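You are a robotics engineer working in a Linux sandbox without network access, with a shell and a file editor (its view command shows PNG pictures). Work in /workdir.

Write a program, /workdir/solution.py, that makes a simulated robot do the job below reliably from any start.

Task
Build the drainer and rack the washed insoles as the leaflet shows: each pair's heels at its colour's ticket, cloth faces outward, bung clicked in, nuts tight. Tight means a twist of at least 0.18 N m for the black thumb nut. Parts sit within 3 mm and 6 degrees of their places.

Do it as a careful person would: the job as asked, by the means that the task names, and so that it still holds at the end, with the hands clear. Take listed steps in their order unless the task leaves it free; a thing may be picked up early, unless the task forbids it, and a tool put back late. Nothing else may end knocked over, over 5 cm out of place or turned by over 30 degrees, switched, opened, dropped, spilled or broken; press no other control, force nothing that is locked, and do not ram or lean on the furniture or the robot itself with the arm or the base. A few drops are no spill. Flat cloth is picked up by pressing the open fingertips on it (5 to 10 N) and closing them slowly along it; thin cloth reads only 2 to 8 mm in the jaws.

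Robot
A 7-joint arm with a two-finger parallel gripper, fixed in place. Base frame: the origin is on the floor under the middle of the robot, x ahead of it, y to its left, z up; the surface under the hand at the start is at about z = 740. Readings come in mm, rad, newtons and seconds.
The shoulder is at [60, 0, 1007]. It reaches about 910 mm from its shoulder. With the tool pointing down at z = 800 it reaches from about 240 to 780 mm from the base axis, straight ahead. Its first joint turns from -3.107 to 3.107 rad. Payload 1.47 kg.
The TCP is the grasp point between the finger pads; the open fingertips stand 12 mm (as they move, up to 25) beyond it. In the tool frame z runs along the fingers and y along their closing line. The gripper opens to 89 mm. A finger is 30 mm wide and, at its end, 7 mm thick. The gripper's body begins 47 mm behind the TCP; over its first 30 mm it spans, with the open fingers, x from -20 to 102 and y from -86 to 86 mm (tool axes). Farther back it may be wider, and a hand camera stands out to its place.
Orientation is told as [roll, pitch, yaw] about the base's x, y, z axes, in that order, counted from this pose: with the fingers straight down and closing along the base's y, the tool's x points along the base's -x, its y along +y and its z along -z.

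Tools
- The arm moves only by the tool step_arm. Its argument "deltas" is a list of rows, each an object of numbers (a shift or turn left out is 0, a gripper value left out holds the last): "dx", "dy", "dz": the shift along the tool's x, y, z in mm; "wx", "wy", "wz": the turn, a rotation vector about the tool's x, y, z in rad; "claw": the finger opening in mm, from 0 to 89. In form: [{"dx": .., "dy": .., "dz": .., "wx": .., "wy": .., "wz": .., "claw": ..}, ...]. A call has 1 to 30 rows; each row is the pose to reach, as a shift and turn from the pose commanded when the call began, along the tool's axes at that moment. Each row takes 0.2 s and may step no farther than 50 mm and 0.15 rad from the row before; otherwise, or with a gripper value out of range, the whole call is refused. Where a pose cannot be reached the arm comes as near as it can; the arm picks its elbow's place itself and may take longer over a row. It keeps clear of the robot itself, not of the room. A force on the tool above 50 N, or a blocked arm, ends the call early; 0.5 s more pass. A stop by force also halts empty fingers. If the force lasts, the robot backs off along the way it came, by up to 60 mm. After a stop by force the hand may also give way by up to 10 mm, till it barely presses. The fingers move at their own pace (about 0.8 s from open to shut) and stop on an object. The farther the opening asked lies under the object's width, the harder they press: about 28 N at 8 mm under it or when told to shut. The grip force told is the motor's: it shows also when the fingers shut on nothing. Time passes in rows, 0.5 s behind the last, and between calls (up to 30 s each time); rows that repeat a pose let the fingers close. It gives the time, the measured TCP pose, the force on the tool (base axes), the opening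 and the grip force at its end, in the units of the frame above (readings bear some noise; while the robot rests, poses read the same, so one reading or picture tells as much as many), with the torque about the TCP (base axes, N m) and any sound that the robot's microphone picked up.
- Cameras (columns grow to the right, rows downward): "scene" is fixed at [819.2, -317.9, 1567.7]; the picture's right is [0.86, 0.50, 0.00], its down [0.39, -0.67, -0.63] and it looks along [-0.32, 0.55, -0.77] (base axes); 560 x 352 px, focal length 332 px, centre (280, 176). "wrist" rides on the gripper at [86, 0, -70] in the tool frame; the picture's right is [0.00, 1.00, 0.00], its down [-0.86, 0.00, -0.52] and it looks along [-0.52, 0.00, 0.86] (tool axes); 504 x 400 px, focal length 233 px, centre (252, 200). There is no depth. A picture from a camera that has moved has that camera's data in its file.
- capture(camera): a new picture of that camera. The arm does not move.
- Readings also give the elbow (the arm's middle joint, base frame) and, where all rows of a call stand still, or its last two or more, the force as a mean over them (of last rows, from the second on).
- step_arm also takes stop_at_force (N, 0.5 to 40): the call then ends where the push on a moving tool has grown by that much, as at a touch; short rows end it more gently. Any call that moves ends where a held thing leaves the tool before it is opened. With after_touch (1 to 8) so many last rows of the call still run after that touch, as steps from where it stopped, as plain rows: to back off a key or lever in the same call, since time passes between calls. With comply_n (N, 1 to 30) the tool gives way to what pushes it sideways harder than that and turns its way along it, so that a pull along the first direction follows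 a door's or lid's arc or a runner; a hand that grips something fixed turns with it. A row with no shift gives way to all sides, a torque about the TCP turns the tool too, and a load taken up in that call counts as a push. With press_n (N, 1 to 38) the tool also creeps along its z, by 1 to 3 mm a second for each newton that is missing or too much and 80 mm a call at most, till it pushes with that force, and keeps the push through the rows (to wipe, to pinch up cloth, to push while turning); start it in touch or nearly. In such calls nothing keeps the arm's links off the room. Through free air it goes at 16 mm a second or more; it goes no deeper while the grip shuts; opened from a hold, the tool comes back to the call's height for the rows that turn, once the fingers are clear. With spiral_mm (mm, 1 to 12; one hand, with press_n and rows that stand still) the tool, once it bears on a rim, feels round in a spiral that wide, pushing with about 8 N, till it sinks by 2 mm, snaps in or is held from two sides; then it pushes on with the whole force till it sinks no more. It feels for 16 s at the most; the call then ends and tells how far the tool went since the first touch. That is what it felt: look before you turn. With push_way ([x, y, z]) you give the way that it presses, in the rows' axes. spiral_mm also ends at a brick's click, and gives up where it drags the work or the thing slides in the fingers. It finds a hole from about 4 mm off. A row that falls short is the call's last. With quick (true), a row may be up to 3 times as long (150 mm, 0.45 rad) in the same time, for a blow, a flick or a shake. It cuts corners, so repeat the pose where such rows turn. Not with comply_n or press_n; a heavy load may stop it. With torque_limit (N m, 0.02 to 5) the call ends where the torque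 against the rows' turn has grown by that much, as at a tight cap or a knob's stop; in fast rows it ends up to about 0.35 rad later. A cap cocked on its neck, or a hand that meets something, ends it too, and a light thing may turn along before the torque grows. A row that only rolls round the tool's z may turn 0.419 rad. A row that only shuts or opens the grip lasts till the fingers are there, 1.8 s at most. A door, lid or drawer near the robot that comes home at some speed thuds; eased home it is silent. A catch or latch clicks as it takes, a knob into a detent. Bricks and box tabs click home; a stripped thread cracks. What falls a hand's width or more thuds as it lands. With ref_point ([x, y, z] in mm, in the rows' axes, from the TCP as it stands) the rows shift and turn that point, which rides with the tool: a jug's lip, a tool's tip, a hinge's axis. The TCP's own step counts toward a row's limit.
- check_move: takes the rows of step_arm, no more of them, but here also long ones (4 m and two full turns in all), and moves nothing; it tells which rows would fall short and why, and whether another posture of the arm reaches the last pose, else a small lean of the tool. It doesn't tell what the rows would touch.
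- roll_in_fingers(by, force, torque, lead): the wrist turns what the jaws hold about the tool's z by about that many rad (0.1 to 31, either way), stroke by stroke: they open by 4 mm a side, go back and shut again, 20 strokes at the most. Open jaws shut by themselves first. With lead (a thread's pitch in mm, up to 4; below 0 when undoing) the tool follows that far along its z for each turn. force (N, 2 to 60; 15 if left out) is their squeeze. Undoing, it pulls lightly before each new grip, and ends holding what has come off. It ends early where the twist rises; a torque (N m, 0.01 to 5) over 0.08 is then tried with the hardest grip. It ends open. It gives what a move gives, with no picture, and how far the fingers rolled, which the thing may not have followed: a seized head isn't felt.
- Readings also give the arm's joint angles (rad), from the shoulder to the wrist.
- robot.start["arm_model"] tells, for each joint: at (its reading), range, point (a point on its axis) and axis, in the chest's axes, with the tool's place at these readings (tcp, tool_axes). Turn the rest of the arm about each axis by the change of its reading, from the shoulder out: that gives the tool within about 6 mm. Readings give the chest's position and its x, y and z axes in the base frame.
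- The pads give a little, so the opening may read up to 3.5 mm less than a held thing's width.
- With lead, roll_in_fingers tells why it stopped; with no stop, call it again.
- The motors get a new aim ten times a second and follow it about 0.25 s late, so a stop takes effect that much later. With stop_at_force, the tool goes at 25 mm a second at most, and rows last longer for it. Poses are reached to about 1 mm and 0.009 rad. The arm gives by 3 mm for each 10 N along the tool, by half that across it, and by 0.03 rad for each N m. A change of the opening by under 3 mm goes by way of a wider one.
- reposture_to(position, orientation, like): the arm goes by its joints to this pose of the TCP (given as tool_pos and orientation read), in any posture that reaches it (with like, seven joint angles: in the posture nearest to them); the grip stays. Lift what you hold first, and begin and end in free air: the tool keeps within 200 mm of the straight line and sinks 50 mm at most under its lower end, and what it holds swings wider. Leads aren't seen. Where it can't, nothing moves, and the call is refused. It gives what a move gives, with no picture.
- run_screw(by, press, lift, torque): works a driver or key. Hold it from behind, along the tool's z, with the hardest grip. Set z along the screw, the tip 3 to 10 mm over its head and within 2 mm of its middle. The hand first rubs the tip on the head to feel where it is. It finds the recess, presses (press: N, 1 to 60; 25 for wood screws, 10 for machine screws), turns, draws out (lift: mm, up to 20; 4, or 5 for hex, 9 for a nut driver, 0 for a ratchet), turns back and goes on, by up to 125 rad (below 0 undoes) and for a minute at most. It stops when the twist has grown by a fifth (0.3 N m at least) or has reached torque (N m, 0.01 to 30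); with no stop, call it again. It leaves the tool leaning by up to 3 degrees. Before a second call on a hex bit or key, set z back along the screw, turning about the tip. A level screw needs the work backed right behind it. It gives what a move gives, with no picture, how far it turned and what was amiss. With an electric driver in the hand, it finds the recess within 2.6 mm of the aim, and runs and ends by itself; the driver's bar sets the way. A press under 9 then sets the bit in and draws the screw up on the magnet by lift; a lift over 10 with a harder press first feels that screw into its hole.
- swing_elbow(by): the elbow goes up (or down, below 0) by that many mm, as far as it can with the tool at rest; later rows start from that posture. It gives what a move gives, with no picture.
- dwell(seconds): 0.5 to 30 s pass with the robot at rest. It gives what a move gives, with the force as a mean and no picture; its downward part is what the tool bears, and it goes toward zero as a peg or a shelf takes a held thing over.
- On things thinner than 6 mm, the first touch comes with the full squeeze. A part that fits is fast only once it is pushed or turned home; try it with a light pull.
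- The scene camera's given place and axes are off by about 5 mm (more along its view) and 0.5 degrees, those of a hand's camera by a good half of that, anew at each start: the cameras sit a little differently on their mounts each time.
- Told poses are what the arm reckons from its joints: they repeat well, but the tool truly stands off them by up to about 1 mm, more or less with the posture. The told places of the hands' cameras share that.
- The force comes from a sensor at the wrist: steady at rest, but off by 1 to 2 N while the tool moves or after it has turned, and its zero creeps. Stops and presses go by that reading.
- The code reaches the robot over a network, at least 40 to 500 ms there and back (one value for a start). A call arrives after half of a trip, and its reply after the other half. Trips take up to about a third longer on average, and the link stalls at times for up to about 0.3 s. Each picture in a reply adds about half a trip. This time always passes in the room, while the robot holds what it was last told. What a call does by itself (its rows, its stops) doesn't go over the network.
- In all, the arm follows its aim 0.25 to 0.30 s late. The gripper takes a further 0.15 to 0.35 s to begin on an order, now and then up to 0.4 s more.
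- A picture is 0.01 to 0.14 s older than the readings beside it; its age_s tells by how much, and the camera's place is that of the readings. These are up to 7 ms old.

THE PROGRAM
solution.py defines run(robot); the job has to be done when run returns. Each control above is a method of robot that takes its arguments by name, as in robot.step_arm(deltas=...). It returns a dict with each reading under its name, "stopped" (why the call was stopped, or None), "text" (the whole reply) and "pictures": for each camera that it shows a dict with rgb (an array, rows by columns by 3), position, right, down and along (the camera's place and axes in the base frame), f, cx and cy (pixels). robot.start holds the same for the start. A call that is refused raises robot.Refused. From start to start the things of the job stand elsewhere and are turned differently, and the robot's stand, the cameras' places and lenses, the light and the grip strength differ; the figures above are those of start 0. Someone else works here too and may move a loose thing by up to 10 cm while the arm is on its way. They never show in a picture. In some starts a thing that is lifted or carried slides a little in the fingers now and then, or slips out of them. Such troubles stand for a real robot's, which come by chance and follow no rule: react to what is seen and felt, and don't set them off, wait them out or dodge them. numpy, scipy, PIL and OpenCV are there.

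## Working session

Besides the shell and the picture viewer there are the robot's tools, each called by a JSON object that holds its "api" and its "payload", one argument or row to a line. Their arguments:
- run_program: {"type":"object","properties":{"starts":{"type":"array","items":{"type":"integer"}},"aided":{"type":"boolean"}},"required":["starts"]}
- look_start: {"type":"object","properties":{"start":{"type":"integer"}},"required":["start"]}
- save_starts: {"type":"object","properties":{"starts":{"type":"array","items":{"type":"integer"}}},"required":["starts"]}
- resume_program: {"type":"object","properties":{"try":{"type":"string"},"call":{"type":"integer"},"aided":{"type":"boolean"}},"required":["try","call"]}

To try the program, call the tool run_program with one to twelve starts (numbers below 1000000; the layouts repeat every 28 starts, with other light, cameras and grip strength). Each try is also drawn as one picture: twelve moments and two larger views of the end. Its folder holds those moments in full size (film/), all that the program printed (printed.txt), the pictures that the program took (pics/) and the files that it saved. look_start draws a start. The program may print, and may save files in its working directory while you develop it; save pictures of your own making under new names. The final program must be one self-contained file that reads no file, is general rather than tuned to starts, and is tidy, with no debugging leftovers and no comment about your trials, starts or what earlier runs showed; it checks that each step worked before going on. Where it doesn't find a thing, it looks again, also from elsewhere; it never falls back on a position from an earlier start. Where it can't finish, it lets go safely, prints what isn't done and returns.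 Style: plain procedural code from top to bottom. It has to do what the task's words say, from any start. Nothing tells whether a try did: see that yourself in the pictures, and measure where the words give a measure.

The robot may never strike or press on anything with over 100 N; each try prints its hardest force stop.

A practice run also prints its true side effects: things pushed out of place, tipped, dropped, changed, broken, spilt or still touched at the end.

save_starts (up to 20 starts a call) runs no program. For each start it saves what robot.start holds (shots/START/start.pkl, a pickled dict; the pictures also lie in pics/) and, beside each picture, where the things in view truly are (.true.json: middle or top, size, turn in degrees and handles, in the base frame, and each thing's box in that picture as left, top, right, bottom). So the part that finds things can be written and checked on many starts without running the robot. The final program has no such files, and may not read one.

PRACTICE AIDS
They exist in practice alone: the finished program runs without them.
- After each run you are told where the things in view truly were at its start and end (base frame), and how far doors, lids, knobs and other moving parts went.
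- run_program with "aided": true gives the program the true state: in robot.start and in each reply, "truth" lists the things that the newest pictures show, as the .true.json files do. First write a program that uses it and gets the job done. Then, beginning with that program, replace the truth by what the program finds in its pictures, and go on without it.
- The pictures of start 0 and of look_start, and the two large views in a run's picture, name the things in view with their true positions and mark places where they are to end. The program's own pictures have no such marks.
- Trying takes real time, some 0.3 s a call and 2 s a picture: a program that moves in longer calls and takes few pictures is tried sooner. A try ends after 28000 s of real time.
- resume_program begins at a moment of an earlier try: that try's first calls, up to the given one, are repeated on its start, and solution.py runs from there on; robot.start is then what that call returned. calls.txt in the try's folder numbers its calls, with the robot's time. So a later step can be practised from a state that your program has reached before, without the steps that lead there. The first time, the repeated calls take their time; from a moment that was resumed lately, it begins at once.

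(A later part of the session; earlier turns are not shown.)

{"api": "run_program", "payload": {
  "starts": [3,14,18,19,20,21,22,23,24,25,26,27],
  "aided": true
}}

```text
start 3: the program ran to its end; ended at 2753 s after 1840 calls; force stops 0; side effects: none; picture: runs/019_start3/film.png
truly, at the start (base frame, mm): drainer pan middle [410.0, 291.0, 824.0], turned -44.0 degrees; slotted comb middle [617.0, 181.0, 764.0], turned 48.0 degrees; slotted comb middle [646.0, 151.0, 764.0], turned 45.0 degrees; washed grey insole middle [289.0, 561.0, 792.0], turned -35.0 degrees; washed grey insole middle [220.0, 609.0, 792.0], turned -35.0 degrees; grey ticket middle [533.0, 11.0, 764.0], turned -45.0 degrees; washed blue insole middle [334.0, 528.0, 791.0], turned -35.0 degrees; washed blue insole middle [174.0, 641.0, 791.0], turned -35.0 degrees; blue ticket middle [470.0, 73.0, 764.0], turned -45.0 degrees; washed orange insole middle [243.0, 593.0, 789.0], turned -35.0 degrees; washed orange insole middle [312.0, 545.0, 789.0], turned -35.0 degrees; orange ticket middle [564.0, -20.0, 764.0], turned -45.0 degrees; washed purple insole middle [197.0, 625.0, 788.0], turned -35.0 degrees; washed purple insole middle [266.0, 577.0, 788.0], turned -35.0 degrees; purple ticket middle [501.0, 42.0, 764.0], turned -45.0 degrees; carrying handle middle [770.0, 275.0, 746.0], turned -43.0 degrees
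truly, at the end (base frame, mm): drainer pan middle [410.0, 290.0, 824.0], turned -44.0 degrees; slotted comb middle [368.0, 247.0, 772.0], turned -44.0 degrees; slotted comb middle [451.0, 333.0, 772.0], turned -44.0 degrees; washed grey insole middle [349.0, 369.0, 806.0], turned -44.0 degrees; washed grey insole middle [369.0, 349.0, 806.0], turned -44.0 degrees; washed blue insole middle [390.0, 331.0, 805.0], turned -44.0 degrees; washed blue insole middle [410.0, 311.0, 805.0], turned -44.0 degrees; washed orange insole middle [430.0, 291.0, 803.0], turned -44.0 degrees; washed orange insole middle [450.0, 272.0, 803.0], turned -44.0 degrees; orange ticket middle [338.0, 176.0, 770.0], turned -44.0 degrees; washed purple insole middle [470.0, 253.0, 802.0], turned -44.0 degrees; washed purple insole middle [490.0, 233.0, 802.0], turned -44.0 degrees; purple ticket middle [378.0, 137.0, 770.0], turned -44.0 degrees; carrying handle middle [410.0, 290.0, 889.0], turned 136.0 degrees; handle post middle [508.0, 194.0, 816.0], turned 79.0 degrees; black thumb nut middle [310.0, 385.0, 903.0], turned 43.0 degrees
Trouble with the black post: it did not go home.
Trouble with the black post: it did not go home.
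Trouble with the teal handle: it did not go home.
Trouble with the black nut: it did not go home.
Trouble with the black nut: it did not go home.
Trouble with the black nut: it did not go home.
Trouble with the black nut: it did not go home.
Trouble with the black nut: it did not go home.
Trouble with the black nut: it did not go home.
Trouble with the black nut: it did not go home.
Trouble with the black nut: it did not go home.
Not done: black nut.

start 14: the program ran to its end; ended at 1516 s after 947 calls; force stops 0; side effects: none; picture: runs/019_start14/film.png
truly, at the start (base frame, mm): drainer pan middle [486.0, 100.0, 824.0], turned -170.0 degrees; slotted comb middle [539.0, -104.0, 764.0], turned 0.0 degrees; slotted comb middle [512.0, -153.0, 764.0], turned -4.0 degrees; washed grey insole middle [477.0, 405.0, 792.0], turned -99.0 degrees; washed grey insole middle [491.0, 488.0, 792.0], turned -99.0 degrees; grey ticket middle [329.0, -228.0, 764.0], turned -84.0 degrees; washed blue insole middle [468.0, 350.0, 791.0], turned -99.0 degrees; washed blue insole middle [500.0, 543.0, 791.0], turned -99.0 degrees; blue ticket middle [320.0, -141.0, 764.0], turned -84.0 degrees; washed orange insole middle [486.0, 460.0, 789.0], turned -99.0 degrees; washed orange insole middle [472.0, 378.0, 789.0], turned -99.0 degrees; orange ticket middle [334.0, -272.0, 764.0], turned -84.0 degrees; washed purple insole middle [495.0, 516.0, 788.0], turned -99.0 degrees; washed purple insole middle [481.0, 433.0, 788.0], turned -99.0 degrees; purple ticket middle [325.0, -184.0, 764.0], turned -84.0 degrees; carrying handle middle [636.0, -198.0, 746.0], turned 0.0 degrees
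truly, at the end (base frame, mm): drainer pan middle [486.0, 100.0, 824.0], turned -170.0 degrees; slotted comb middle [475.0, 161.0, 772.0], turned 10.0 degrees; slotted comb middle [496.0, 42.0, 772.0], turned 10.0 degrees; washed grey insole middle [585.0, 103.0, 806.0], turned -170.0 degrees; washed grey insole middle [558.0, 98.0, 806.0], turned -170.0 degrees; grey ticket middle [547.0, 245.0, 770.0], turned 10.0 degrees; washed blue insole middle [530.0, 93.0, 805.0], turned -170.0 degrees; washed blue insole middle [503.0, 88.0, 805.0], turned -170.0 degrees; blue ticket middle [490.0, 235.0, 770.0], turned -170.0 degrees; washed orange insole middle [475.0, 84.0, 803.0], turned -170.0 degrees; washed orange insole middle [447.0, 79.0, 803.0], turned -170.0 degrees; orange ticket middle [435.0, 226.0, 770.0], turned 10.0 degrees; washed purple insole middle [420.0, 73.0, 802.0], turned -170.0 degrees; washed purple insole middle [392.0, 70.0, 802.0], turned -170.0 degrees; purple ticket middle [380.0, 216.0, 770.0], turned 10.0 degrees; carrying handle middle [486.0, 102.0, 889.0], turned 10.0 degrees
The orange insole does not sit right yet.
The drainer is built and the insoles are racked.

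start 18: the program ran to its end; ended at 804 s after 490 calls; force stops 0; side effects: none; picture: runs/019_start18/film.png
truly, at the start (base frame, mm): drainer pan middle [468.0, 312.0, 824.0], turned -136.0 degrees; slotted comb middle [614.0, 182.0, 764.0], turned 44.0 degrees; slotted comb middle [669.0, 172.0, 764.0], turned 45.0 degrees; washed grey insole middle [216.0, 510.0, 792.0], turned -35.0 degrees; washed grey insole middle [147.0, 558.0, 792.0], turned -35.0 degrees; grey ticket middle [549.0, -10.0, 764.0], turned -44.0 degrees; washed blue insole middle [262.0, 478.0, 791.0], turned -35.0 degrees; washed blue insole middle [100.0, 590.0, 791.0], turned -35.0 degrees; blue ticket middle [487.0, 52.0, 764.0], turned -44.0 degrees; washed orange insole middle [170.0, 542.0, 789.0], turned -35.0 degrees; washed orange insole middle [239.0, 494.0, 789.0], turned -35.0 degrees; orange ticket middle [581.0, -41.0, 764.0], turned -44.0 degrees; washed purple insole middle [124.0, 574.0, 788.0], turned -35.0 degrees; washed purple insole middle [193.0, 526.0, 788.0], turned -35.0 degrees; purple ticket middle [518.0, 21.0, 764.0], turned -44.0 degrees; carrying handle middle [695.0, 133.0, 746.0], turned 43.0 degrees
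truly, at the end (base frame, mm): drainer pan middle [468.0, 312.0, 824.0], turned -136.0 degrees; slotted comb middle [425.0, 355.0, 772.0], turned 45.0 degrees; slotted comb middle [509.0, 269.0, 772.0], turned 45.0 degrees; washed grey insole middle [216.0, 510.0, 792.0], turned -35.0 degrees; washed grey insole middle [147.0, 558.0, 792.0], turned -35.0 degrees; washed blue insole middle [262.0, 478.0, 791.0], turned -35.0 degrees; washed blue insole middle [100.0, 590.0, 791.0], turned -35.0 degrees; blue ticket middle [395.0, 425.0, 770.0], turned -135.0 degrees; washed orange insole middle [170.0, 542.0, 789.0], turned -35.0 degrees; washed orange insole middle [239.0, 494.0, 789.0], turned -35.0 degrees; orange ticket middle [585.0, -41.0, 765.0], turned -66.0 degrees; washed purple insole middle [124.0, 574.0, 788.0], turned -35.0 degrees; washed purple insole middle [193.0, 526.0, 788.0], turned -35.0 degrees; purple ticket middle [549.0, 47.0, 764.0], turned -66.0 degrees; carrying handle middle [695.0, 133.0, 746.0], turned 43.0 degrees; handle post middle [816.0, 104.0, 817.0], turned -22.0 degrees
Trouble with the orange ticket: it slipped out of the fingers.
Trouble with the orange ticket: it is not where it was.
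Trouble with the orange ticket: no ticket was found.
Trouble with the orange ticket: it is not where it was.
Trouble with the orange ticket: it is not where it was.
Trouble with the orange ticket: the fingers did not get hold of it.
Trouble with the orange ticket: no ticket was found.
Trouble with the orange ticket: it is not where it was.
Not done: orange ticket, purple ticket, grey insole, grey insole, blue insole, blue insole, orange insole, orange insole, purple insole, purple insole, black post, black post, teal handle, black nut, black nut.

start 19: the program ran to its end; ended at 1486 s after 895 calls; force stops 0; side effects: none; picture: runs/019_start19/film.png
truly, at the start (base frame, mm): drainer pan middle [509.0, -52.0, 824.0], turned -88.0 degrees; slotted comb middle [505.0, -263.0, 764.0], turned -2.0 degrees; slotted comb middle [513.0, -300.0, 764.0], turned 0.0 degrees; washed grey insole middle [489.0, 248.0, 792.0], turned -92.0 degrees; washed grey insole middle [491.0, 332.0, 792.0], turned -92.0 degrees; grey ticket middle [313.0, -311.0, 764.0], turned -88.0 degrees; washed blue insole middle [488.0, 192.0, 791.0], turned -92.0 degrees; washed blue insole middle [493.0, 388.0, 791.0], turned -92.0 degrees; blue ticket middle [311.0, -223.0, 764.0], turned -88.0 degrees; washed orange insole middle [491.0, 304.0, 789.0], turned -92.0 degrees; washed orange insole middle [488.0, 220.0, 789.0], turned -92.0 degrees; orange ticket middle [314.0, -354.0, 764.0], turned -88.0 degrees; washed purple insole middle [492.0, 360.0, 788.0], turned -92.0 degrees; washed purple insole middle [490.0, 276.0, 788.0], turned -92.0 degrees; purple ticket middle [312.0, -267.0, 764.0], turned -88.0 degrees; carrying handle middle [592.0, -348.0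, 746.0], turned -175.0 degrees
truly, at the end (base frame, mm): drainer pan middle [509.0, -53.0, 824.0], turned -88.0 degrees; slotted comb middle [448.0, -55.0, 772.0], turned -88.0 degrees; slotted comb middle [569.0, -51.0, 772.0], turned -88.0 degrees; washed grey insole middle [521.0, 45.0, 806.0], turned -88.0 degrees; washed grey insole middle [522.0, 18.0, 806.0], turned -88.0 degrees; grey ticket middle [374.0, 28.0, 770.0], turned 92.0 degrees; washed blue insole middle [521.0, -10.0, 805.0], turned -88.0 degrees; washed blue insole middle [524.0, -38.0, 805.0], turned -88.0 degrees; blue ticket middle [376.0, -28.0, 770.0], turned -88.0 degrees; washed orange insole middle [524.0, -65.0, 803.0], turned -88.0 degrees; washed orange insole middle [525.0, -95.0, 803.0], turned -88.0 degrees; orange ticket middle [378.0, -84.0, 770.0], turned -88.0 degrees; washed purple insole middle [524.0, -122.0, 802.0], turned -88.0 degrees; washed purple insole middle [525.0, -150.0, 802.0], turned -88.0 degrees; purple ticket middle [379.0, -140.0, 770.0], turned -89.0 degrees; carrying handle middle [508.0, -53.0, 889.0], turned 91.0 degrees
The drainer is built and the insoles are racked.

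start 20: the program ran to its end; ended at 29 s after 25 calls; force stops 0; side effects: none; picture: runs/019_start20/film.png
truly, at the start (base frame, mm): drainer pan middle [331.0, 394.0, 824.0], turned -44.0 degrees; slotted comb middle [511.0, 258.0, 764.0], turned -131.0 degrees; slotted comb middle [490.0, 519.0, 764.0], turned 126.0 degrees; washed grey insole middle [174.0, 656.0, 792.0], turned -28.0 degrees; washed grey insole middle [100.0, 696.0, 792.0], turned -28.0 degrees; grey ticket middle [461.0, 74.0, 764.0], turned -38.0 degrees; washed blue insole middle [223.0, 629.0, 791.0], turned -28.0 degrees; washed blue insole middle [51.0, 723.0, 791.0], turned -28.0 degrees; blue ticket middle [392.0, 128.0, 764.0], turned -38.0 degrees; washed orange insole middle [124.0, 683.0, 789.0], turned -28.0 degrees; washed orange insole middle [198.0, 642.0, 789.0], turned -28.0 degrees; orange ticket middle [496.0, 47.0, 764.0], turned -38.0 degrees; washed purple insole middle [75.0, 709.0, 788.0], turned -28.0 degrees; washed purple insole middle [149.0, 669.0, 788.0], turned -28.0 degrees; purple ticket middle [427.0, 101.0, 764.0], turned -38.0 degrees; carrying handle middle [570.0, 247.0, 746.0], turned 44.0 degrees
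truly, at the end (base frame, mm): drainer pan middle [331.0, 394.0, 824.0], turned -44.0 degrees; slotted comb middle [511.0, 258.0, 764.0], turned -131.0 degrees; slotted comb middle [490.0, 519.0, 764.0], turned 126.0 degrees; washed grey insole middle [174.0, 656.0, 792.0], turned -28.0 degrees; washed grey insole middle [100.0, 696.0, 792.0], turned -28.0 degrees; grey ticket middle [461.0, 74.0, 764.0], turned -38.0 degrees; washed blue insole middle [223.0, 629.0, 791.0], turned -28.0 degrees; washed blue insole middle [51.0, 723.0, 791.0], turned -28.0 degrees; blue ticket middle [392.0, 128.0, 764.0], turned -38.0 degrees; washed orange insole middle [124.0, 683.0, 789.0], turned -28.0 degrees; washed orange insole middle [198.0, 642.0, 789.0], turned -28.0 degrees; orange ticket middle [496.0, 47.0, 764.0], turned -38.0 degrees; washed purple insole middle [75.0, 709.0, 788.0], turned -28.0 degrees; washed purple insole middle [149.0, 669.0, 788.0], turned -28.0 degrees; purple ticket middle [427.0, 101.0, 764.0], turned -38.0 degrees; carrying handle middle [570.0, 247.0, 746.0], turned 44.0 degrees
Stopped: a move fell short.
Not done: the whole job.

start 21: the program ran to its end; ended at 2073 s after 1200 calls; force stops 6, the hardest at 51 N; side effects: none; picture: runs/019_start21/film.png
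truly, at the start (base frame, mm): drainer pan middle [472.0, -57.0, 824.0], turned -175.0 degrees; slotted comb middle [509.0, -252.0, 764.0], turned 0.0 degrees; slotted comb middle [600.0, -290.0, 764.0], turned 178.0 degrees; washed grey insole middle [501.0, 266.0, 792.0], turned -89.0 degrees; washed grey insole middle [499.0, 350.0, 792.0], turned -89.0 degrees; grey ticket middle [335.0, -368.0, 764.0], turned -76.0 degrees; washed blue insole middle [502.0, 210.0, 791.0], turned -89.0 degrees; washed blue insole middle [497.0, 406.0, 791.0], turned -89.0 degrees; blue ticket middle [315.0, -282.0, 764.0], turned -76.0 degrees; washed orange insole middle [499.0, 322.0, 789.0], turned -89.0 degrees; washed orange insole middle [501.0, 238.0, 789.0], turned -89.0 degrees; orange ticket middle [346.0, -411.0, 764.0], turned -76.0 degrees; washed purple insole middle [498.0, 378.0, 788.0], turned -89.0 degrees; washed purple insole middle [500.0, 294.0, 788.0], turned -89.0 degrees; purple ticket middle [325.0, -325.0, 764.0], turned -76.0 degrees; carrying handle middle [636.0, -373.0, 746.0], turned -2.0 degrees
truly, at the end (base frame, mm): drainer pan middle [472.0, -57.0, 824.0], turned -175.0 degrees; slotted comb middle [477.0, -117.0, 772.0], turned 5.0 degrees; slotted comb middle [467.0, 4.0, 772.0], turned -175.0 degrees; washed grey insole middle [571.0, -64.0, 806.0], turned -175.0 degrees; washed grey insole middle [543.0, -66.0, 806.0], turned -175.0 degrees; grey ticket middle [546.0, 81.0, 770.0], turned 4.0 degrees; washed blue insole middle [515.0, -68.0, 805.0], turned -176.0 degrees; washed blue insole middle [488.0, -70.0, 805.0], turned -176.0 degrees; blue ticket middle [489.0, 76.0, 770.0], turned 4.0 degrees; washed orange insole middle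 [460.0, -73.0, 803.0], turned -176.0 degrees; washed orange insole middle [430.0, -76.0, 803.0], turned -175.0 degrees; orange ticket middle [434.0, 71.0, 770.0], turned 4.0 degrees; washed purple insole middle [404.0, -77.0, 802.0], turned -175.0 degrees; washed purple insole middle [377.0, -79.0, 802.0], turned -175.0 degrees; purple ticket middle [378.0, 68.0, 770.0], turned 5.0 degrees; carrying handle middle [636.0, -373.0, 746.0], turned -2.0 degrees
The grey insole does not sit right yet.
The blue insole does not sit right yet.
The orange insole does not sit right yet.
Trouble with the black post: it did not go home.
Trouble with the black post: it did not go home.
Trouble with the black post: it slipped out of the fingers.
Trouble with the black post: a swing was stopped (the force on the tool passed its limit at 50 N (the readings are from after the stop); the commanded pose is now the measured one).
Trouble with the black post: the way down was stopped.
Trouble with the black post: a swing was stopped (the force on the tool passed its limit at 51 N (the readings are from after the stop); the commanded pose is now the measured one).
Trouble with the black post: a swing was stopped (the force on the tool passed its limit at 50 N (the readings are from after the stop); the commanded pose is now the measured one).
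Trouble with the black post: a swing was stopped (the force on the tool passed its limit at 50 N (the readings are from after the stop); the commanded pose is now the measured one).
Trouble with the black post: a swing was stopped (the force on the tool passed its limit at 50 N (the readings are from after the stop); the commanded pose is now the measured one).
Trouble with the black post: it is not where it was.
Not done: black post, teal handle, black nut, black nut.

start 22: the program ran to its end; ended at 1368 s after 1136 calls; force stops 0; side effects: none; picture: runs/019_start22/film.png
truly, at the start (base frame, mm): drainer pan middle [441.0, 105.0, 824.0], turned -88.0 degrees; slotted comb middle [446.0, -83.0, 764.0], turned -2.0 degrees; slotted comb middle [513.0, -150.0, 764.0], turned 0.0 degrees; washed grey insole middle [478.0, 398.0, 792.0], turned -82.0 degrees; washed grey insole middle [467.0, 481.0, 792.0], turned -82.0 degrees; grey ticket middle [348.0, -249.0, 764.0], turned -90.0 degrees; washed blue insole middle [486.0, 342.0, 791.0], turned -82.0 degrees; washed blue insole middle [460.0, 537.0, 791.0], turned -82.0 degrees; blue ticket middle [347.0, -161.0, 764.0], turned -90.0 degrees; washed orange insole middle [471.0, 453.0, 789.0], turned -82.0 degrees; washed orange insole middle [482.0, 370.0, 789.0], turned -82.0 degrees; orange ticket middle [348.0, -293.0, 764.0], turned -90.0 degrees; washed purple insole middle [464.0, 509.0, 788.0], turned -82.0 degrees; washed purple insole middle [475.0, 426.0, 788.0], turned -82.0 degrees; purple ticket middle [347.0, -205.0, 764.0], turned -90.0 degrees; carrying handle middle [567.0, -196.0, 746.0], turned 2.0 degrees
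truly, at the end (base frame, mm): drainer pan middle [441.0, 105.0, 824.0], turned -88.0 degrees; slotted comb middle [500.0, 108.0, 772.0], turned 92.0 degrees; slotted comb middle [380.0, 103.0, 772.0], turned 92.0 degrees; washed grey insole middle [453.0, 204.0, 806.0], turned -88.0 degrees; washed grey insole middle [453.0, 176.0, 806.0], turned -88.0 degrees; grey ticket middle [306.0, 184.0, 770.0], turned 92.0 degrees; washed blue insole middle [455.0, 148.0, 805.0], turned -88.0 degrees; washed blue insole middle [456.0, 120.0, 805.0], turned -88.0 degrees; blue ticket middle [308.0, 128.0, 770.0], turned 92.0 degrees; washed orange insole middle [456.0, 91.0, 803.0], turned -88.0 degrees; washed orange insole middle [458.0, 64.0, 803.0], turned -88.0 degrees; orange ticket middle [310.0, 73.0, 770.0], turned 92.0 degrees; washed purple insole middle [458.0, 36.0, 802.0], turned -88.0 degrees; washed purple insole middle [459.0, 9.0, 802.0], turned -88.0 degrees; purple ticket middle [312.0, 16.0, 770.0], turned 92.0 degrees; carrying handle middle [529.0, -140.0, 746.0], turned -17.0 degrees
Trouble with the teal handle: it did not go home.
Trouble with the teal handle: it did not go home.
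Trouble with the teal handle: it did not go home.
Trouble with the teal handle: it did not go home.
Trouble with the teal handle: it did not go home.
Trouble with the teal handle: it did not go home.
Trouble with the teal handle: it did not go home.
Trouble with the teal handle: it did not go home.
Not done: teal handle, black nut, black nut.

start 23: the program ran to its end; ended at 1832 s after 1067 calls; force stops 0; side effects: none; picture: runs/019_start23/film.png
truly, at the start (base frame, mm): drainer pan middle [451.0, 311.0, 824.0], turned -51.0 degrees; slotted comb middle [624.0, 188.0, 764.0], turned 40.0 degrees; slotted comb middle [654.0, 150.0, 764.0], turned 48.0 degrees; washed grey insole middle [219.0, 496.0, 792.0], turned -44.0 degrees; washed grey insole middle [158.0, 554.0, 792.0], turned -44.0 degrees; grey ticket middle [575.0, -41.0, 764.0], turned -43.0 degrees; washed blue insole middle [259.0, 457.0, 791.0], turned -44.0 degrees; washed blue insole middle [118.0, 593.0, 791.0], turned -44.0 degrees; blue ticket middle [511.0, 19.0, 764.0], turned -43.0 degrees; washed orange insole middle [178.0, 535.0, 789.0], turned -44.0 degrees; washed orange insole middle [239.0, 476.0, 789.0], turned -44.0 degrees; orange ticket middle [607.0, -72.0, 764.0], turned -43.0 degrees; washed purple insole middle [138.0, 574.0, 788.0], turned -44.0 degrees; washed purple insole middle [199.0, 515.0, 788.0], turned -44.0 degrees; purple ticket middle [543.0, -11.0, 764.0], turned -43.0 degrees; carrying handle middle [702.0, 133.0, 746.0], turned 44.0 degrees
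truly, at the end (base frame, mm): drainer pan middle [451.0, 311.0, 824.0], turned -51.0 degrees; slotted comb middle [404.0, 272.0, 772.0], turned 129.0 degrees; slotted comb middle [497.0, 348.0, 772.0], turned -51.0 degrees; washed grey insole middle [402.0, 396.0, 806.0], turned -51.0 degrees; washed grey insole middle [419.0, 374.0, 806.0], turned -51.0 degrees; grey ticket middle [295.0, 293.0, 770.0], turned 129.0 degrees; washed blue insole middle [436.0, 352.0, 805.0], turned -51.0 degrees; washed blue insole middle [454.0, 331.0, 805.0], turned -51.0 degrees; blue ticket middle [331.0, 250.0, 770.0], turned 129.0 degrees; washed orange insole middle [471.0, 309.0, 803.0], turned -51.0 degrees; washed orange insole middle [489.0, 287.0, 803.0], turned -51.0 degrees; orange ticket middle [366.0, 206.0, 770.0], turned -51.0 degrees; washed purple insole middle [507.0, 265.0, 802.0], turned -51.0 degrees; washed purple insole middle [524.0, 243.0, 802.0], turned -51.0 degrees; purple ticket middle [400.0, 163.0, 770.0], turned -51.0 degrees; carrying handle middle [450.0, 311.0, 889.0], turned -51.0 degrees
Trouble with the red bung: it is not where it was.
Trouble with the blue ticket: it slipped out of the fingers.
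Trouble with the blue ticket: the way up was stopped.
Trouble with the blue ticket: it is not where it was.
The orange insole does not sit right yet.
The drainer is built and the insoles are racked.

start 24: the program ran to its end; ended at 2090 s after 1482 calls; force stops 0; side effects: none; picture: runs/019_start24/film.png
truly, at the start (base frame, mm): drainer pan middle [521.0, 400.0, 824.0], turned 44.0 degrees; slotted comb middle [639.0, 250.0, 764.0], turned 48.0 degrees; slotted comb middle [678.0, 192.0, 764.0], turned 54.0 degrees; washed grey insole middle [243.0, 534.0, 792.0], turned -57.0 degrees; washed grey insole middle [198.0, 605.0, 792.0], turned -57.0 degrees; grey ticket middle [569.0, 25.0, 764.0], turned -47.0 degrees; washed blue insole middle [273.0, 487.0, 791.0], turned -57.0 degrees; washed blue insole middle [168.0, 653.0, 791.0], turned -57.0 degrees; blue ticket middle [508.0, 90.0, 764.0], turned -47.0 degrees; washed orange insole middle [213.0, 582.0, 789.0], turned -57.0 degrees; washed orange insole middle [258.0, 511.0, 789.0], turned -57.0 degrees; orange ticket middle [599.0, -7.0, 764.0], turned -47.0 degrees; washed purple insole middle [183.0, 629.0, 788.0], turned -57.0 degrees; washed purple insole middle [228.0, 558.0, 788.0], turned -57.0 degrees; purple ticket middle [539.0, 57.0, 764.0], turned -47.0 degrees; carrying handle middle [734.0, 159.0, 746.0], turned 48.0 degrees
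truly, at the end (base frame, mm): drainer pan middle [522.0, 399.0, 824.0], turned 44.0 degrees; slotted comb middle [565.0, 356.0, 772.0], turned 44.0 degrees; slotted comb middle [481.0, 442.0, 772.0], turned 44.0 degrees; washed grey insole middle [440.0, 341.0, 806.0], turned 44.0 degrees; washed grey insole middle [462.0, 361.0, 806.0], turned 45.0 degrees; grey ticket middle [553.0, 246.0, 770.0], turned 44.0 degrees; washed blue insole middle [482.0, 380.0, 805.0], turned 44.0 degrees; washed blue insole middle [502.0, 401.0, 805.0], turned 44.0 degrees; blue ticket middle [593.0, 284.0, 770.0], turned 44.0 degrees; washed orange insole middle [522.0, 419.0, 803.0], turned 44.0 degrees; washed orange insole middle [543.0, 440.0, 803.0], turned 44.0 degrees; orange ticket middle [634.0, 324.0, 770.0], turned 44.0 degrees; washed purple insole middle [562.0, 458.0, 802.0], turned 44.0 degrees; washed purple insole middle [583.0, 478.0, 802.0], turned 44.0 degrees; purple ticket middle [675.0, 363.0, 770.0], turned 44.0 degrees; carrying handle middle [523.0, 398.0, 889.0], turned -136.0 degrees
Trouble with the teal handle: it did not go home.
Trouble with the teal handle: it did not go home.
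The drainer is built and the insoles are racked.

start 25: the program ran to its end; ended at 754 s after 455 calls; force stops 0; side effects: none; picture: runs/019_start25/film.png
truly, at the start (base frame, mm): drainer pan middle [359.0, 438.0, 824.0], turned -42.0 degrees; slotted comb middle [497.0, 289.0, 764.0], turned 41.0 degrees; slotted comb middle [409.0, 86.0, 764.0], turned 137.0 degrees; washed grey insole middle [162.0, 652.0, 792.0], turned -42.0 degrees; washed grey insole middle [99.0, 708.0, 792.0], turned -42.0 degrees; grey ticket middle [451.0, 108.0, 764.0], turned -45.0 degrees; washed blue insole middle [204.0, 615.0, 791.0], turned -42.0 degrees; washed blue insole middle [58.0, 745.0, 791.0], turned -42.0 degrees; blue ticket middle [389.0, 171.0, 764.0], turned -45.0 degrees; washed orange insole middle [120.0, 689.0, 789.0], turned -42.0 degrees; washed orange insole middle [183.0, 633.0, 789.0], turned -42.0 degrees; orange ticket middle [482.0, 77.0, 764.0], turned -45.0 degrees; washed purple insole middle [79.0, 727.0, 788.0], turned -42.0 degrees; washed purple insole middle [141.0, 671.0, 788.0], turned -42.0 degrees; purple ticket middle [420.0, 140.0, 764.0], turned -45.0 degrees; carrying handle middle [589.0, 278.0, 746.0], turned 52.0 degrees
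truly, at the end (base frame, mm): drainer pan middle [359.0, 438.0, 824.0], turned -42.0 degrees; slotted comb middle [399.0, 482.0, 772.0], turned 138.0 degrees; slotted comb middle [318.0, 394.0, 772.0], turned -42.0 degrees; washed grey insole middle [162.0, 652.0, 792.0], turned -42.0 degrees; washed grey insole middle [99.0, 708.0, 792.0], turned -42.0 degrees; washed blue insole middle [204.0, 615.0, 791.0], turned -42.0 degrees; washed blue insole middle [58.0, 745.0, 791.0], turned -42.0 degrees; blue ticket middle [389.0, 171.0, 764.0], turned -46.0 degrees; washed orange insole middle [120.0, 689.0, 789.0], turned -42.0 degrees; washed orange insole middle [183.0, 633.0, 789.0], turned -42.0 degrees; orange ticket middle [482.0, 77.0, 764.0], turned -46.0 degrees; washed purple insole middle [79.0, 727.0, 788.0], turned -42.0 degrees; washed purple insole middle [141.0, 671.0, 788.0], turned -42.0 degrees; purple ticket middle [420.0, 140.0, 764.0], turned -46.0 degrees; carrying handle middle [589.0, 278.0, 746.0], turned 52.0 degrees; handle post middle [685.0, 206.0, 817.0], turned -66.0 degrees
Trouble with the grey ticket: it slipped out of the fingers.
Trouble with the grey ticket: it is not where it was.
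Trouble with the grey ticket: it is not where it was.
Trouble with the grey ticket: it is not where it was.
Trouble with the grey ticket: it is not where it was.
Trouble with the grey ticket: the ticket was not found again.
Trouble with the grey ticket: the ticket was not found again.
Trouble with the grey ticket: it is not where it was.
Not done: grey ticket, blue ticket, orange ticket, purple ticket, grey insole, grey insole, blue insole, blue insole, orange insole, orange insole, purple insole, purple insole, black post, black post, teal handle, black nut, black nut.

start 26: the program ran to its end; ended at 1586 s after 1436 calls; force stops 0; side effects: none; picture: runs/019_start26/film.png
truly, at the start (base frame, mm): drainer pan middle [532.0, 94.0, 824.0], turned -179.0 degrees; slotted comb middle [588.0, -84.0, 764.0], turned -1.0 degrees; slotted comb middle [557.0, -122.0, 764.0], turned -2.0 degrees; washed grey insole middle [600.0, 371.0, 792.0], turned -87.0 degrees; washed grey insole middle [596.0, 455.0, 792.0], turned -87.0 degrees; grey ticket middle [366.0, -179.0, 764.0], turned -82.0 degrees; washed blue insole middle [603.0, 315.0, 791.0], turned -87.0 degrees; washed blue insole middle [593.0, 511.0, 791.0], turned -87.0 degrees; blue ticket middle [354.0, -92.0, 764.0], turned -82.0 degrees; washed orange insole middle [597.0, 427.0, 789.0], turned -87.0 degrees; washed orange insole middle [602.0, 343.0, 789.0], turned -87.0 degrees; orange ticket middle [372.0, -223.0, 764.0], turned -82.0 degrees; washed purple insole middle [594.0, 483.0, 788.0], turned -87.0 degrees; washed purple insole middle [599.0, 399.0, 788.0], turned -87.0 degrees; purple ticket middle [360.0, -136.0, 764.0], turned -82.0 degrees; carrying handle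 middle [586.0, -201.0, 746.0], turned 0.0 degrees
truly, at the end (base frame, mm): drainer pan middle [532.0, 94.0, 824.0], turned -179.0 degrees; slotted comb middle [531.0, 155.0, 772.0], turned 1.0 degrees; slotted comb middle [533.0, 34.0, 772.0], turned 1.0 degrees; washed grey insole middle [630.0, 81.0, 806.0], turned -179.0 degrees; washed grey insole middle [602.0, 80.0, 806.0], turned -179.0 degrees; grey ticket middle [614.0, 227.0, 770.0], turned 1.0 degrees; washed blue insole middle [574.0, 80.0, 805.0], turned -179.0 degrees; washed blue insole middle [545.0, 79.0, 805.0], turned -179.0 degrees; blue ticket middle [557.0, 227.0, 770.0], turned -179.0 degrees; washed orange insole middle [517.0, 79.0, 803.0], turned -179.0 degrees; washed orange insole middle [489.0, 79.0, 803.0], turned -179.0 degrees; orange ticket middle [502.0, 226.0, 770.0], turned 1.0 degrees; washed purple insole middle [463.0, 78.0, 802.0], turned -179.0 degrees; washed purple insole middle [434.0, 76.0, 802.0], turned -179.0 degrees; purple ticket middle [445.0, 224.0, 770.0], turned 1.0 degrees; carrying handle middle [597.0, -168.0, 746.0], turned 12.0 degrees
The grey insole does not sit right yet.
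The orange insole does not sit right yet.
Trouble with the teal handle: it slipped out of the fingers.
Trouble with the teal handle: it did not go home.
Trouble with the teal handle: it did not go home.
Trouble with the teal handle: it did not go home.
Trouble with the teal handle: it did not go home.
Trouble with the teal handle: it did not go home.
Trouble with the teal handle: it did not go home.
Trouble with the teal handle: it did not go home.
The hand could not get clear: it slipped out of the fingers.
Not done: teal handle, black nut, black nut.

start 27: the program ran to its end; ended at 2948 s after 1823 calls; force stops 0; side effects: none; picture: runs/019_start27/film.png
truly, at the start (base frame, mm): drainer pan middle [425.0, 297.0, 824.0], turned -47.0 degrees; slotted comb middle [571.0, 182.0, 764.0], turned 44.0 degrees; slotted comb middle [662.0, 166.0, 764.0], turned 46.0 degrees; washed grey insole middle [220.0, 495.0, 792.0], turned -47.0 degrees; washed grey insole middle [162.0, 557.0, 792.0], turned -47.0 degrees; grey ticket middle [570.0, -26.0, 764.0], turned -51.0 degrees; washed blue insole middle [258.0, 454.0, 791.0], turned -47.0 degrees; washed blue insole middle [124.0, 598.0, 791.0], turned -47.0 degrees; blue ticket middle [515.0, 42.0, 764.0], turned -51.0 degrees; washed orange insole middle [182.0, 536.0, 789.0], turned -47.0 degrees; washed orange insole middle [239.0, 475.0, 789.0], turned -47.0 degrees; orange ticket middle [597.0, -61.0, 764.0], turned -51.0 degrees; washed purple insole middle [143.0, 577.0, 788.0], turned -47.0 degrees; washed purple insole middle [201.0, 516.0, 788.0], turned -47.0 degrees; purple ticket middle [542.0, 8.0, 764.0], turned -51.0 degrees; carrying handle middle [716.0, 158.0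, 746.0], turned 45.0 degrees
truly, at the end (base frame, mm): drainer pan middle [425.0, 297.0, 824.0], turned -47.0 degrees; slotted comb middle [380.0, 254.0, 772.0], turned 133.0 degrees; slotted comb middle [468.0, 337.0, 772.0], turned -47.0 degrees; washed grey insole middle [368.0, 377.0, 806.0], turned -46.0 degrees; washed grey insole middle [387.0, 357.0, 806.0], turned -47.0 degrees; grey ticket middle [272.0, 266.0, 770.0], turned 133.0 degrees; washed blue insole middle [407.0, 337.0, 805.0], turned -47.0 degrees; washed blue insole middle [426.0, 317.0, 805.0], turned -47.0 degrees; blue ticket middle [310.0, 225.0, 770.0], turned -47.0 degrees; washed orange insole middle [445.0, 296.0, 803.0], turned -46.0 degrees; washed orange insole middle [465.0, 277.0, 803.0], turned -46.0 degrees; orange ticket middle [348.0, 185.0, 770.0], turned -47.0 degrees; washed purple insole middle [483.0, 255.0, 802.0], turned -47.0 degrees; washed purple insole middle [503.0, 235.0, 802.0], turned -47.0 degrees; purple ticket middle [386.0, 145.0, 770.0], turned -47.0 degrees; carrying handle middle [424.0, 296.0, 889.0], turned -47.0 degrees
The orange insole does not sit right yet.
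The orange insole does not sit right yet.
Trouble with the purple insole: it slipped out of the fingers.
Trouble with the teal handle: it did not go home.
Trouble with the black nut: it slipped out of the fingers.
Trouble with the black nut: no nut was found.
Trouble with the black nut: no nut was found.
Trouble with the black nut: no nut was found.
Trouble with the black nut: no nut was found.
Trouble with the black nut: no nut was found.
Trouble with the black nut: no nut was found.
Trouble with the black nut: no nut was found.
Not done: black nut.
```

```bash
cd /workdir && cp -r src src_019 && ./L 019_start3 'STEP (black|teal)' 2600; echo; cat runs/019_start20/log.txt | cut -c1-260
```

```text
 554  98  799 STEP black post 676.0 102.4 750.1 52.53; plan 0.23 ([0. 0. 129.5] 0.00 0); seen 0.77 [1.96 -0.53 -0.]; slide 1.40 [1.34 0.03 -0.37] 0.34; pan 0.76; felt 0.01 0.00 0.00; home 0.01; placed 0.74 [-0.05 0.24]
 584 103  846 STEP black post 712.5 150.1 750.1 52.53; weak block 0.00; plan 0.30 ([0. 0. 129.5] 0.00 0); seen 0.76 [1.92 -1.2 -0.]; slide 2.69 [2.56 -0.3 -0.67] 0.70; SLID; pan 0.77; felt 161.61 0.00 0.00; felt 161.61 1.10 0.00; felt 161.81 -1.10 0.00; felt 161.61 -0.55 -0.95; felt 161.71 0.55 0.95; felt 161.71 0.55 -0.95; felt 161.61 -0.55 0.95; felt 161.91 2.10 0.00; felt 161.81 -2.10 0.00; felt 161.81 -1.82 -1.05; felt 161.91 1.82 1.05; felt 72.01 -1.82 1.05; felt 73.01 1.82 -1.05; felt 74.51 3.20 0.00; felt 62.91 -3.20 0.00; felt 67.21 -1.05 -1.82; felt 70.91 1.05 1.82; felt 70.91 1.05 -1.82; felt 66.01 -1.05 1.82; felt 72.71 2.96 1.22; felt 65.41 -2.96 1.22; felt 65.41 -2.96 -1.22; felt 71.41 2.96 -1.22; felt 67.61 0.00 2.10; felt 68.21 -0.00 -2.10; felt 74.31 4.30 0.00; felt 61.11 -4.30 0.00; felt 68.91 2.26 2.26; felt 64.41 -2.26 2.26; home 166.91; TROUBLE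 it did not go home; slide 12.00 [11.1 -0.19 4.49] 0.15; SLID; pan 0.79; felt 48.62 0.00 0.00; felt 49.62 1.10 0.00; felt 47.83 -1.10 0.00; felt 47.43 -0.55 -0.95; felt 49.35 0.55 0.95; felt 48.37 0.55 -0.95; felt 47.80 -0.55 0.95; felt 50.77 2.10 0.00; felt 46.08 -2.10 0.00; felt 46.37 -1.82 -1.05; felt 50.37 1.82 1.05; felt 46.08 -1.82 1.05; felt 50.45 1.82 -1.05; felt 52.53 3.20 0.00; felt 45.95 -3.20 0.00; felt 46.48 -1.05 -1.82; felt 48.90 1.05 1.82; felt 49.30 1.05 -1.82; felt 46.33 -1.05 1.82; felt 51.22 2.96 1.22; felt 45.60 -2.96 1.22; felt 45.37 -2.96 -1.22; felt 50.50 2.96 -1.22; felt 47.93 0.00 2.10; felt 48.17 -0.00 -2.10; felt 53.77 4.30 0.00; felt 44.17 -4.30 0.00; felt 49.97 2.26 2.26; felt 45.50 -2.26 2.26; home 166.80; TROUBLE it did not go home; set down -4.73; MOVED post 0.22 (0.64 0.73) 564.5 125.9 740.1 14.01 625.8 72.3 749.1 -122.22; close -0.00 ((-0.00 0.69 0.78) (1.00 0.25 0.09) (1.00 0.09 0.06)); plan inf None; plan 2.79 ([0 19.79 102.77] 1.46 0.00); FETCH 570.2 100.5 740.1 -168.86 1.00 [-0.19 0.98 0.11]; seen 0.59 [0.27 0 0.24]; set down -0.01; split 3.41; close 1.00 ((1.00 0.69 0.79) (0.00 0.23 0.13) (0.00 0.22 0.13)); plan 0.24 ([0. 0. 129.5] 0.00 0); seen 0.75 [-0.28 0.19 -0.]; slide 0.72 [0.47 0.12 0.4] 0.43; pan 0.78; felt -0.29 0.00 0.00; home -0.29; placed 0.79 [-0.03 0.52]
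1037 121 1732 STEP teal handle 769.5 275.6 740.1 136.82; MOVED leaflet 0.40 (0.46 0.46) 649.7 517.3 740.1 57.98 632.5 521.7 740.1 56.94; plan 2.04 ([10.84 0 30.89] 0.70 0); seen 0.67 [-0.7 -0.24 -0.25]; split 7.75; slide 16.08 [-3.47 0.85 8.69] 2.60; SLID; pan 0.79; miss 0 22 0.97; home 16.71; TROUBLE it did not go home; slide 6.42 [0.45 0.22 -0.26] 2.22; SLID; pan 0.80; home 7.97; placed 0.34 [0.61 -1.76]
1131 127 1836 STEP black nut 656.2 26.7 740.1 133.07; plan -0.01 ([0. 0. 27.58] 0.00 0); seen 0.74 [0.4 0.18 -0.]; pan 0.67; felt 0.81 0.00 0.00; home 0.81; placed 0.56 [0.35 0.57]; stroke 0.00 1.30; seen 0.55 [0.1 0.2 -0.]; > stopped in row 3: the torque grew by the amount asked; the commanded pose is now the measured one |; twists 28.74 [0.01 0.02 0.05 0.06 0.09 0.14 0.26 0.32]
1225 132 2034 STEP black nut 715.2 38.4 740.1 133.07; weak stand 0.42; plan -0.00 ([0. 0. 27.58] 0.00 0); seen 0.74 [0.57 0.14 -0.]; pan 0.53; felt 20.71 0.00 0.00; felt 20.71 1.10 0.00; felt 20.41 -1.10 0.00; felt 20.51 -0.55 -0.95; felt 20.41 0.55 0.95; felt 20.31 0.55 -0.95; felt 20.31 -0.55 0.95; felt 20.41 2.10 0.00; felt 20.11 -2.10 0.00; felt 20.31 -1.82 -1.05; felt 20.41 1.82 1.05; felt 20.11 -1.82 1.05; felt 20.01 1.82 -1.05; felt 20.11 3.20 0.00; felt 20.21 -3.20 0.00; felt 20.11 -1.05 -1.82; felt 20.01 1.05 1.82; felt 20.01 1.05 -1.82; felt 20.01 -1.05 1.82; felt 20.21 2.96 1.22; felt 19.91 -2.96 1.22; felt 19.91 -2.96 -1.22; felt 19.81 2.96 -1.22; felt 20.11 0.00 2.10; felt 20.11 -0.00 -2.10; felt 19.91 4.30 0.00; felt 19.81 -4.30 0.00; felt 20.01 2.26 2.26; felt 19.91 -2.26 2.26; home 24.81; TROUBLE it did not go home; pan 0.51; felt 19.91 0.00 0.00; felt 19.91 1.10 0.00; felt 19.91 -1.10 0.00; felt 19.71 -0.55 -0.95; felt 19.61 0.55 0.95; felt 19.91 0.55 -0.95; felt 19.61 -0.55 0.95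; felt 19.81 2.10 0.00; felt 19.81 -2.10 0.00; felt 19.61 -1.82 -1.05; felt 19.61 1.82 1.05; felt 19.51 -1.82 1.05; felt 19.41 1.82 -1.05; felt 19.51 3.20 0.00; felt 19.31 -3.20 0.00; felt 19.51 -1.05 -1.82; felt 19.51 1.05 1.82; felt 19.41 1.05 -1.82; felt 19.41 -1.05 1.82; felt 19.61 2.96 1.22; felt 19.21 -2.96 1.22; felt 19.31 -2.96 -1.22; felt 19.31 2.96 -1.22; felt 19.31 0.00 2.10; felt 19.41 -0.00 -2.10; felt 19.51 4.30 0.00; felt 19.31 -4.30 0.00; felt 19.11 2.26 2.26; felt 19.21 -2.26 2.26; home 24.31; TROUBLE it did not go home; set down -0.70; plan -0.04 ([0. 0. 27.58] 0.00 0); seen 0.77 [-0.45 -0.62 -0.]; pan 0.52; felt 20.61 0.00 0.00; felt 20.31 1.10 0.00; felt 20.31 -1.10 0.00; felt 20.01 -0.55 -0.95; felt 20.11 0.55 0.95; felt 20.21 0.55 -0.95; felt 20.01 -0.55 0.95; felt 20.11 2.10 0.00; felt 20.21 -2.10 0.00; felt 20.01 -1.82 -1.05; felt 20.11 1.82 1.05; felt 19.91 -1.82 1.05; felt 20.21 1.82 -1.05; felt 20.11 3.20 0.00; felt 20.01 -3.20 0.00; felt 20.11 -1.05 -1.82; felt 20.11 1.05 1.82; felt 19.91 1.05 -1.82; felt 19.91 -1.05 1.82; felt 20.01 2.96 1.22; felt 19.61 -2.96 1.22; felt 19.81 -2.96 -1.22; felt 19.71 2.96 -1.22; felt 19.61 0.00 2.10; felt 19.61 -0.00 -2.10; felt 19.61 4.30 0.00; felt 19.61 -4.30 0.00; felt 19.71 2.26 2.26; felt 19.51 -2.26 2.26; home 24.91; TROUBLE it did not go home; pan 0.54; felt 19.51 0.00 0.00; felt 19.61 1.10 0.00; felt 19.71 -1.10 0.00; felt 19.41 -0.55 -0.95; felt 19.71 0.55 0.95; felt 19.71 0.55 -0.95; felt 19.51 -0.55 0.95; felt 19.71 2.10 0.00; felt 19.31 -2.10 0.00; felt 19.41 -1.82 -1.05; felt 19.61 1.82 

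  13   4   16   refused 3 [ 1.79 -0.37 0.05 2.1 0.03 0.95 -0.02] [ 2.25 -0.37 0. 2.1 0. 0.95 -0. ]
  13   4   16   split 99.00
  14   4   19   refused 2 [ 1.99 -0.36 0.05 2. 0.02 1.05 -0.02] [ 2.25 -0.37 0. 2.1 0. 0.95 -0. ]
  14   4   19   split 99.00
  14   4   19   refused 1 [ 1.99 -0.36 0.05 2. 0.02 1.05 -0.02] [ 2.15 -0.35 0. 1.97 -0. 1.07 0. ]
  14   4   19   split 99.00
  15   4   21   refused 0 [ 2. -0.35 0.08 1.94 0.04 1.09 -0.02] [ 2.15 -0.35 0. 1.97 -0. 1.07 0. ]
  16   4   23   refused 1 [ 1.66 -0.39 0.38 1.97 0.21 1.09 -0.15] [ 2.25 -0.37 0. 2.1 0. 0.95 -0. ]
  16   4   23   split 99.00
  16   4   23   refused 0 [ 1.66 -0.39 0.38 1.97 0.21 1.09 -0.15] [ 2.19 -0.36 0. 2. 0. 1.05 0. ]
  17   4   25     > None | out of reach, approached as far as the arm can: row 1 (row 1: the arm would meet the robot's body; short by 20.0 mm and 0.035 rad)
  18   4   26     > None | out of reach, approached as far as the arm can: row 1 (row 1: the arm would meet the robot's body; short by 20.0 mm and 0.035 rad)
  18   4   26  STOPPED a move fell short
  20   4   29 END cpu 0.55
```

```bash
cd /workdir && ./L 019_start22 'STEP (black|teal)' 2600; echo; ./L 019_start26 'STEP (black|teal)' 2600
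```

```text
 536  93  745 STEP black post 600.4 -301.2 750.0 171.75; weak stand 0.38; plan 0.23 ([0. 0. 129.5] 0.00 0); seen 0.70 [-1.37 0.91 -0.]; slide 1.52 [1.49 0.02 -0.27] 0.36; pan 0.71; felt 0.21 0.00 0.00; home 0.21; placed 0.65 [-0.08 0.01]
 570  98  795 STEP black post 541.0 -292.6 750.0 171.75; plan 0.24 ([0. 0. 129.5] 0.00 0); seen 0.65 [-0.91 0.32 -0.]; slide 1.56 [1.49 -0.03 -0.43] 0.39; pan 0.74; felt 0.01 0.00 0.00; home 0.01; placed 0.69 [0.49 -0.78]
 604 103  847 STEP teal handle 566.0 -196.0 740.0 1.73; weak stand 0.45; weak block 0.00; plan -0.03 ([0. 0. 27.14] 0.00 0); seen 0.60 [0.41 -0.33 -0.86]; slide 5.56 [-3.91 -0.46 3.12] -0.24; SLID; pan 0.75; miss 0 22 1.14; home 22.50; TROUBLE it did not go home; slide 6.80 [-4.36 -0.02 0.14] -1.91; SLID; pan 0.72; miss 0 22 1.70; miss 0 22.50 1.03; miss 0 22.00 1.41; miss 0 22.50 1.24; miss 0 22.00 1.44; home 21.60; TROUBLE it did not go home; set down -1.57; plan -0.05 ([0. 0. 27.14] 0.00 0); seen 0.63 [0.59 0.52 -0.93]; slide 4.85 [-3.82 -0.17 1.81] 0.39; SLID; pan 0.74; home 24.05; TROUBLE it did not go home; slide 1.26 [-0.05 -0.08 -0.47] -0.29; pan 0.71; home 23.43; TROUBLE it did not go home; set down -0.72; plan -0.05 ([0. 0. 27.14] 0.00 0); seen 0.68 [3.35 -0.27 -0.6]; slide 4.72 [-3.85 -0.23 1.97] 0.24; SLID; pan 0.71; miss 0 22 1.02; home 23.58; TROUBLE it did not go home; slide 2.87 [-0.26 -0.06 -0.03] -1.05; SLID; pan 0.74; home 23.35; TROUBLE it did not go home; set down -0.91; plan -0.05 ([0. 0. 27.14] 0.00 0); seen 0.67 [-0.35 0.03 -0.88]; slide 5.60 [-3.99 -0.3 2.66] -0.43; SLID; pan 0.73; miss 0 22 1.37; home 22.86; TROUBLE it did not go home; slide 7.44 [-4.51 -0.07 -0.28] -2.13; SLID; pan 0.73; miss 0 22 3.01; miss 0 23.50 1.50; miss 0 23.00 1.42; miss 0 23.50 1.20; miss 0 24.00 0.86; miss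 0 23.50 1.10; miss 0 23.00 1.50; miss 0 23.50 1.34; miss 0 23.00 1.26; miss 0 23.50 1.05; miss 0 23.00 1.34; miss 0 23.50 1.16; miss 0 23.00 1.36; miss 0 23.50 0.87; miss 0 23.00 0.94; miss 0 22.50 1.58; miss 0 22.00 1.71; miss 0 22.50 1.60; miss 0 23.00 1.38; miss 0 22.50 1.40; miss 0 23.00 1.03; miss 0 22.50 1.64; miss 0 22.00 2.16; miss 0 22.50 1.33; miss 0 22.00 1.01; miss 0 22.50 0.92; miss 0 22.00 1.52; miss 0 22.50 0.89; miss 0 22.00 1.16; home 22.15; TROUBLE it did not go home; set down -1.22

 593 101  800 STEP black post 730.4 -293.4 750.1 162.62; plan 0.68 ([2.34 0 132.65] 0.28 0); seen 0.79 [-1.65 -0.27 -0.]; slide 1.67 [1.24 -0.27 -1.03] 0.25; pan 0.77; felt -0.08 0.00 0.00; home -0.08; placed 0.85 [0.35 -0.]
 623 106  845 STEP black post 673.1 -275.5 750.1 162.62; plan 0.35 ([0. 0. 129.5] 0.00 0); seen 0.83 [-1.72 -0.17 -0.]; slide 0.91 [0.21 0.46 0.49] 0.37; pan 0.78; felt 0.00 0.00 0.00; home 0.00; placed 0.79 [0.83 0.23]
 656 111  891 STEP teal handle 585.4 -201.1 740.1 0.31; plan -0.08 ([0. 0. 27.14] 0.00 0); seen 0.71 [0.32 0.47 -0.79]; > stopped in row 6: the held thing left the tool; the commanded pose is now the measured one |; TROUBLE it slipped out of the fingers; MOVED handle 0.39 (0.48 0.71) 585.7 -200.7 740.1 0.48 587.0 -193.4 740.1 2.62; plan -0.08 ([0. 0. 27.14] 0.00 0); seen 0.72 [-0.37 0.17 -0.55]; slide 4.37 [-4.01 -0.22 1.63] -0.03; SLID; pan 0.76; miss 0 23 1.54; miss 0 22.50 1.27; miss 0 23.00 0.87; miss 0 22.50 1.38; miss 0 22.00 1.96; miss 0 22.50 1.48; miss 0 22.00 1.63; miss 0 22.50 1.36; miss 0 23.00 1.72; miss 0 22.50 1.15; miss 0 22.00 1.54; home 23.88; TROUBLE it did not go home; slide 3.04 [-0.41 0.02 0.05] -1.11; SLID; pan 0.75; home 23.67; TROUBLE it did not go home; set down 0.44; weak block 0.00; plan -0.07 ([0. 0. 27.14]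 0.00 0); seen 0.69 [-0.6 0.38 -0.77]; slide 4.63 [-4.1 -0.36 1.33] -0.30; SLID; pan 0.73; miss 0 24 1.39; miss 0 24.50 1.47; miss 0 25.00 1.18; miss 0 23.50 1.54; miss 0 24.00 1.29; miss 0 23.50 1.55; miss 0 23.00 1.72; miss 0 24.50 1.52; miss 0 25.00 1.07; miss 0 24.50 1.01; miss 0 24.00 1.44; miss 0 23.50 1.20; miss 0 23.00 2.11; miss 0 23.50 1.38; miss 0 24.00 1.48; miss 0 23.50 1.24; miss 0 23.00 1.38; miss 0 23.50 1.54; miss 0 23.00 1.70; miss 0 22.50 1.26; miss 0 23.00 1.21; miss 0 23.50 1.31; miss 0 23.00 1.20; miss 0 22.50 1.31; miss 0 22.00 1.51; miss 0 22.50 1.74; miss 0 22.00 2.16; miss 0 22.50 1.66; miss 0 22.00 1.25; miss 0 23.50 1.59; miss 0 23.00 2.88; miss 0 22.50 0.99; miss 0 23.00 1.95; home 24.42; TROUBLE it did not go home; slide 3.28 [-0.37 0.05 0.64] -0.98; SLID; pan 0.75; home 23.21; TROUBLE it did not go home; set down 1.00; weak block 0.00; plan -0.07 ([0. 0. 27.14] 0.00 0); seen 0.68 [-0.47 0.21 -0.53]; slide 4.60 [-4.09 -0.36 1.52] -0.21; SLID; pan 0.75; miss 0 24 1.43; miss 0 23.50 1.57; miss 0 24.00 1.38; miss 0 23.50 1.69; miss 0 24.00 1.02; miss 0 23.50 1.85; miss 0 24.00 2.37; miss 0 23.50 1.98; miss 0 24.00 1.37; miss 0 24.50 0.96; miss 0 23.00 2.52; miss 0 23.50 1.26; miss 0 23.00 1.73; miss 0 23.50 1.90; miss 0 23.00 1.95; miss 0 22.50 2.01; miss 0 22.00 2.16; miss 0 22.50 1.22; miss 0 22.00 1.55; miss 0 22.50 1.39; miss 0 23.00 1.04; miss 0 22.50 1.39; miss 0 24.00 1.00; home 23.95; TROUBLE it did not go home; slide 2.65 [-0.33 0.01 0.58] -0.77; SLID; pan 0.76; home 23.31; TROUBLE it did not go home; set down 0.40; weak block 0.00; plan -0.07 ([0. 0. 27.14] 0.00 0); seen 0.68 [-0.04 0.19 -0.71]; slide 4.57 [-4.09 -0.36 1.27] -0.27; SLID; pan 0.75; miss 0 24 1.43; miss 0 24.50 1.04; miss 
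```

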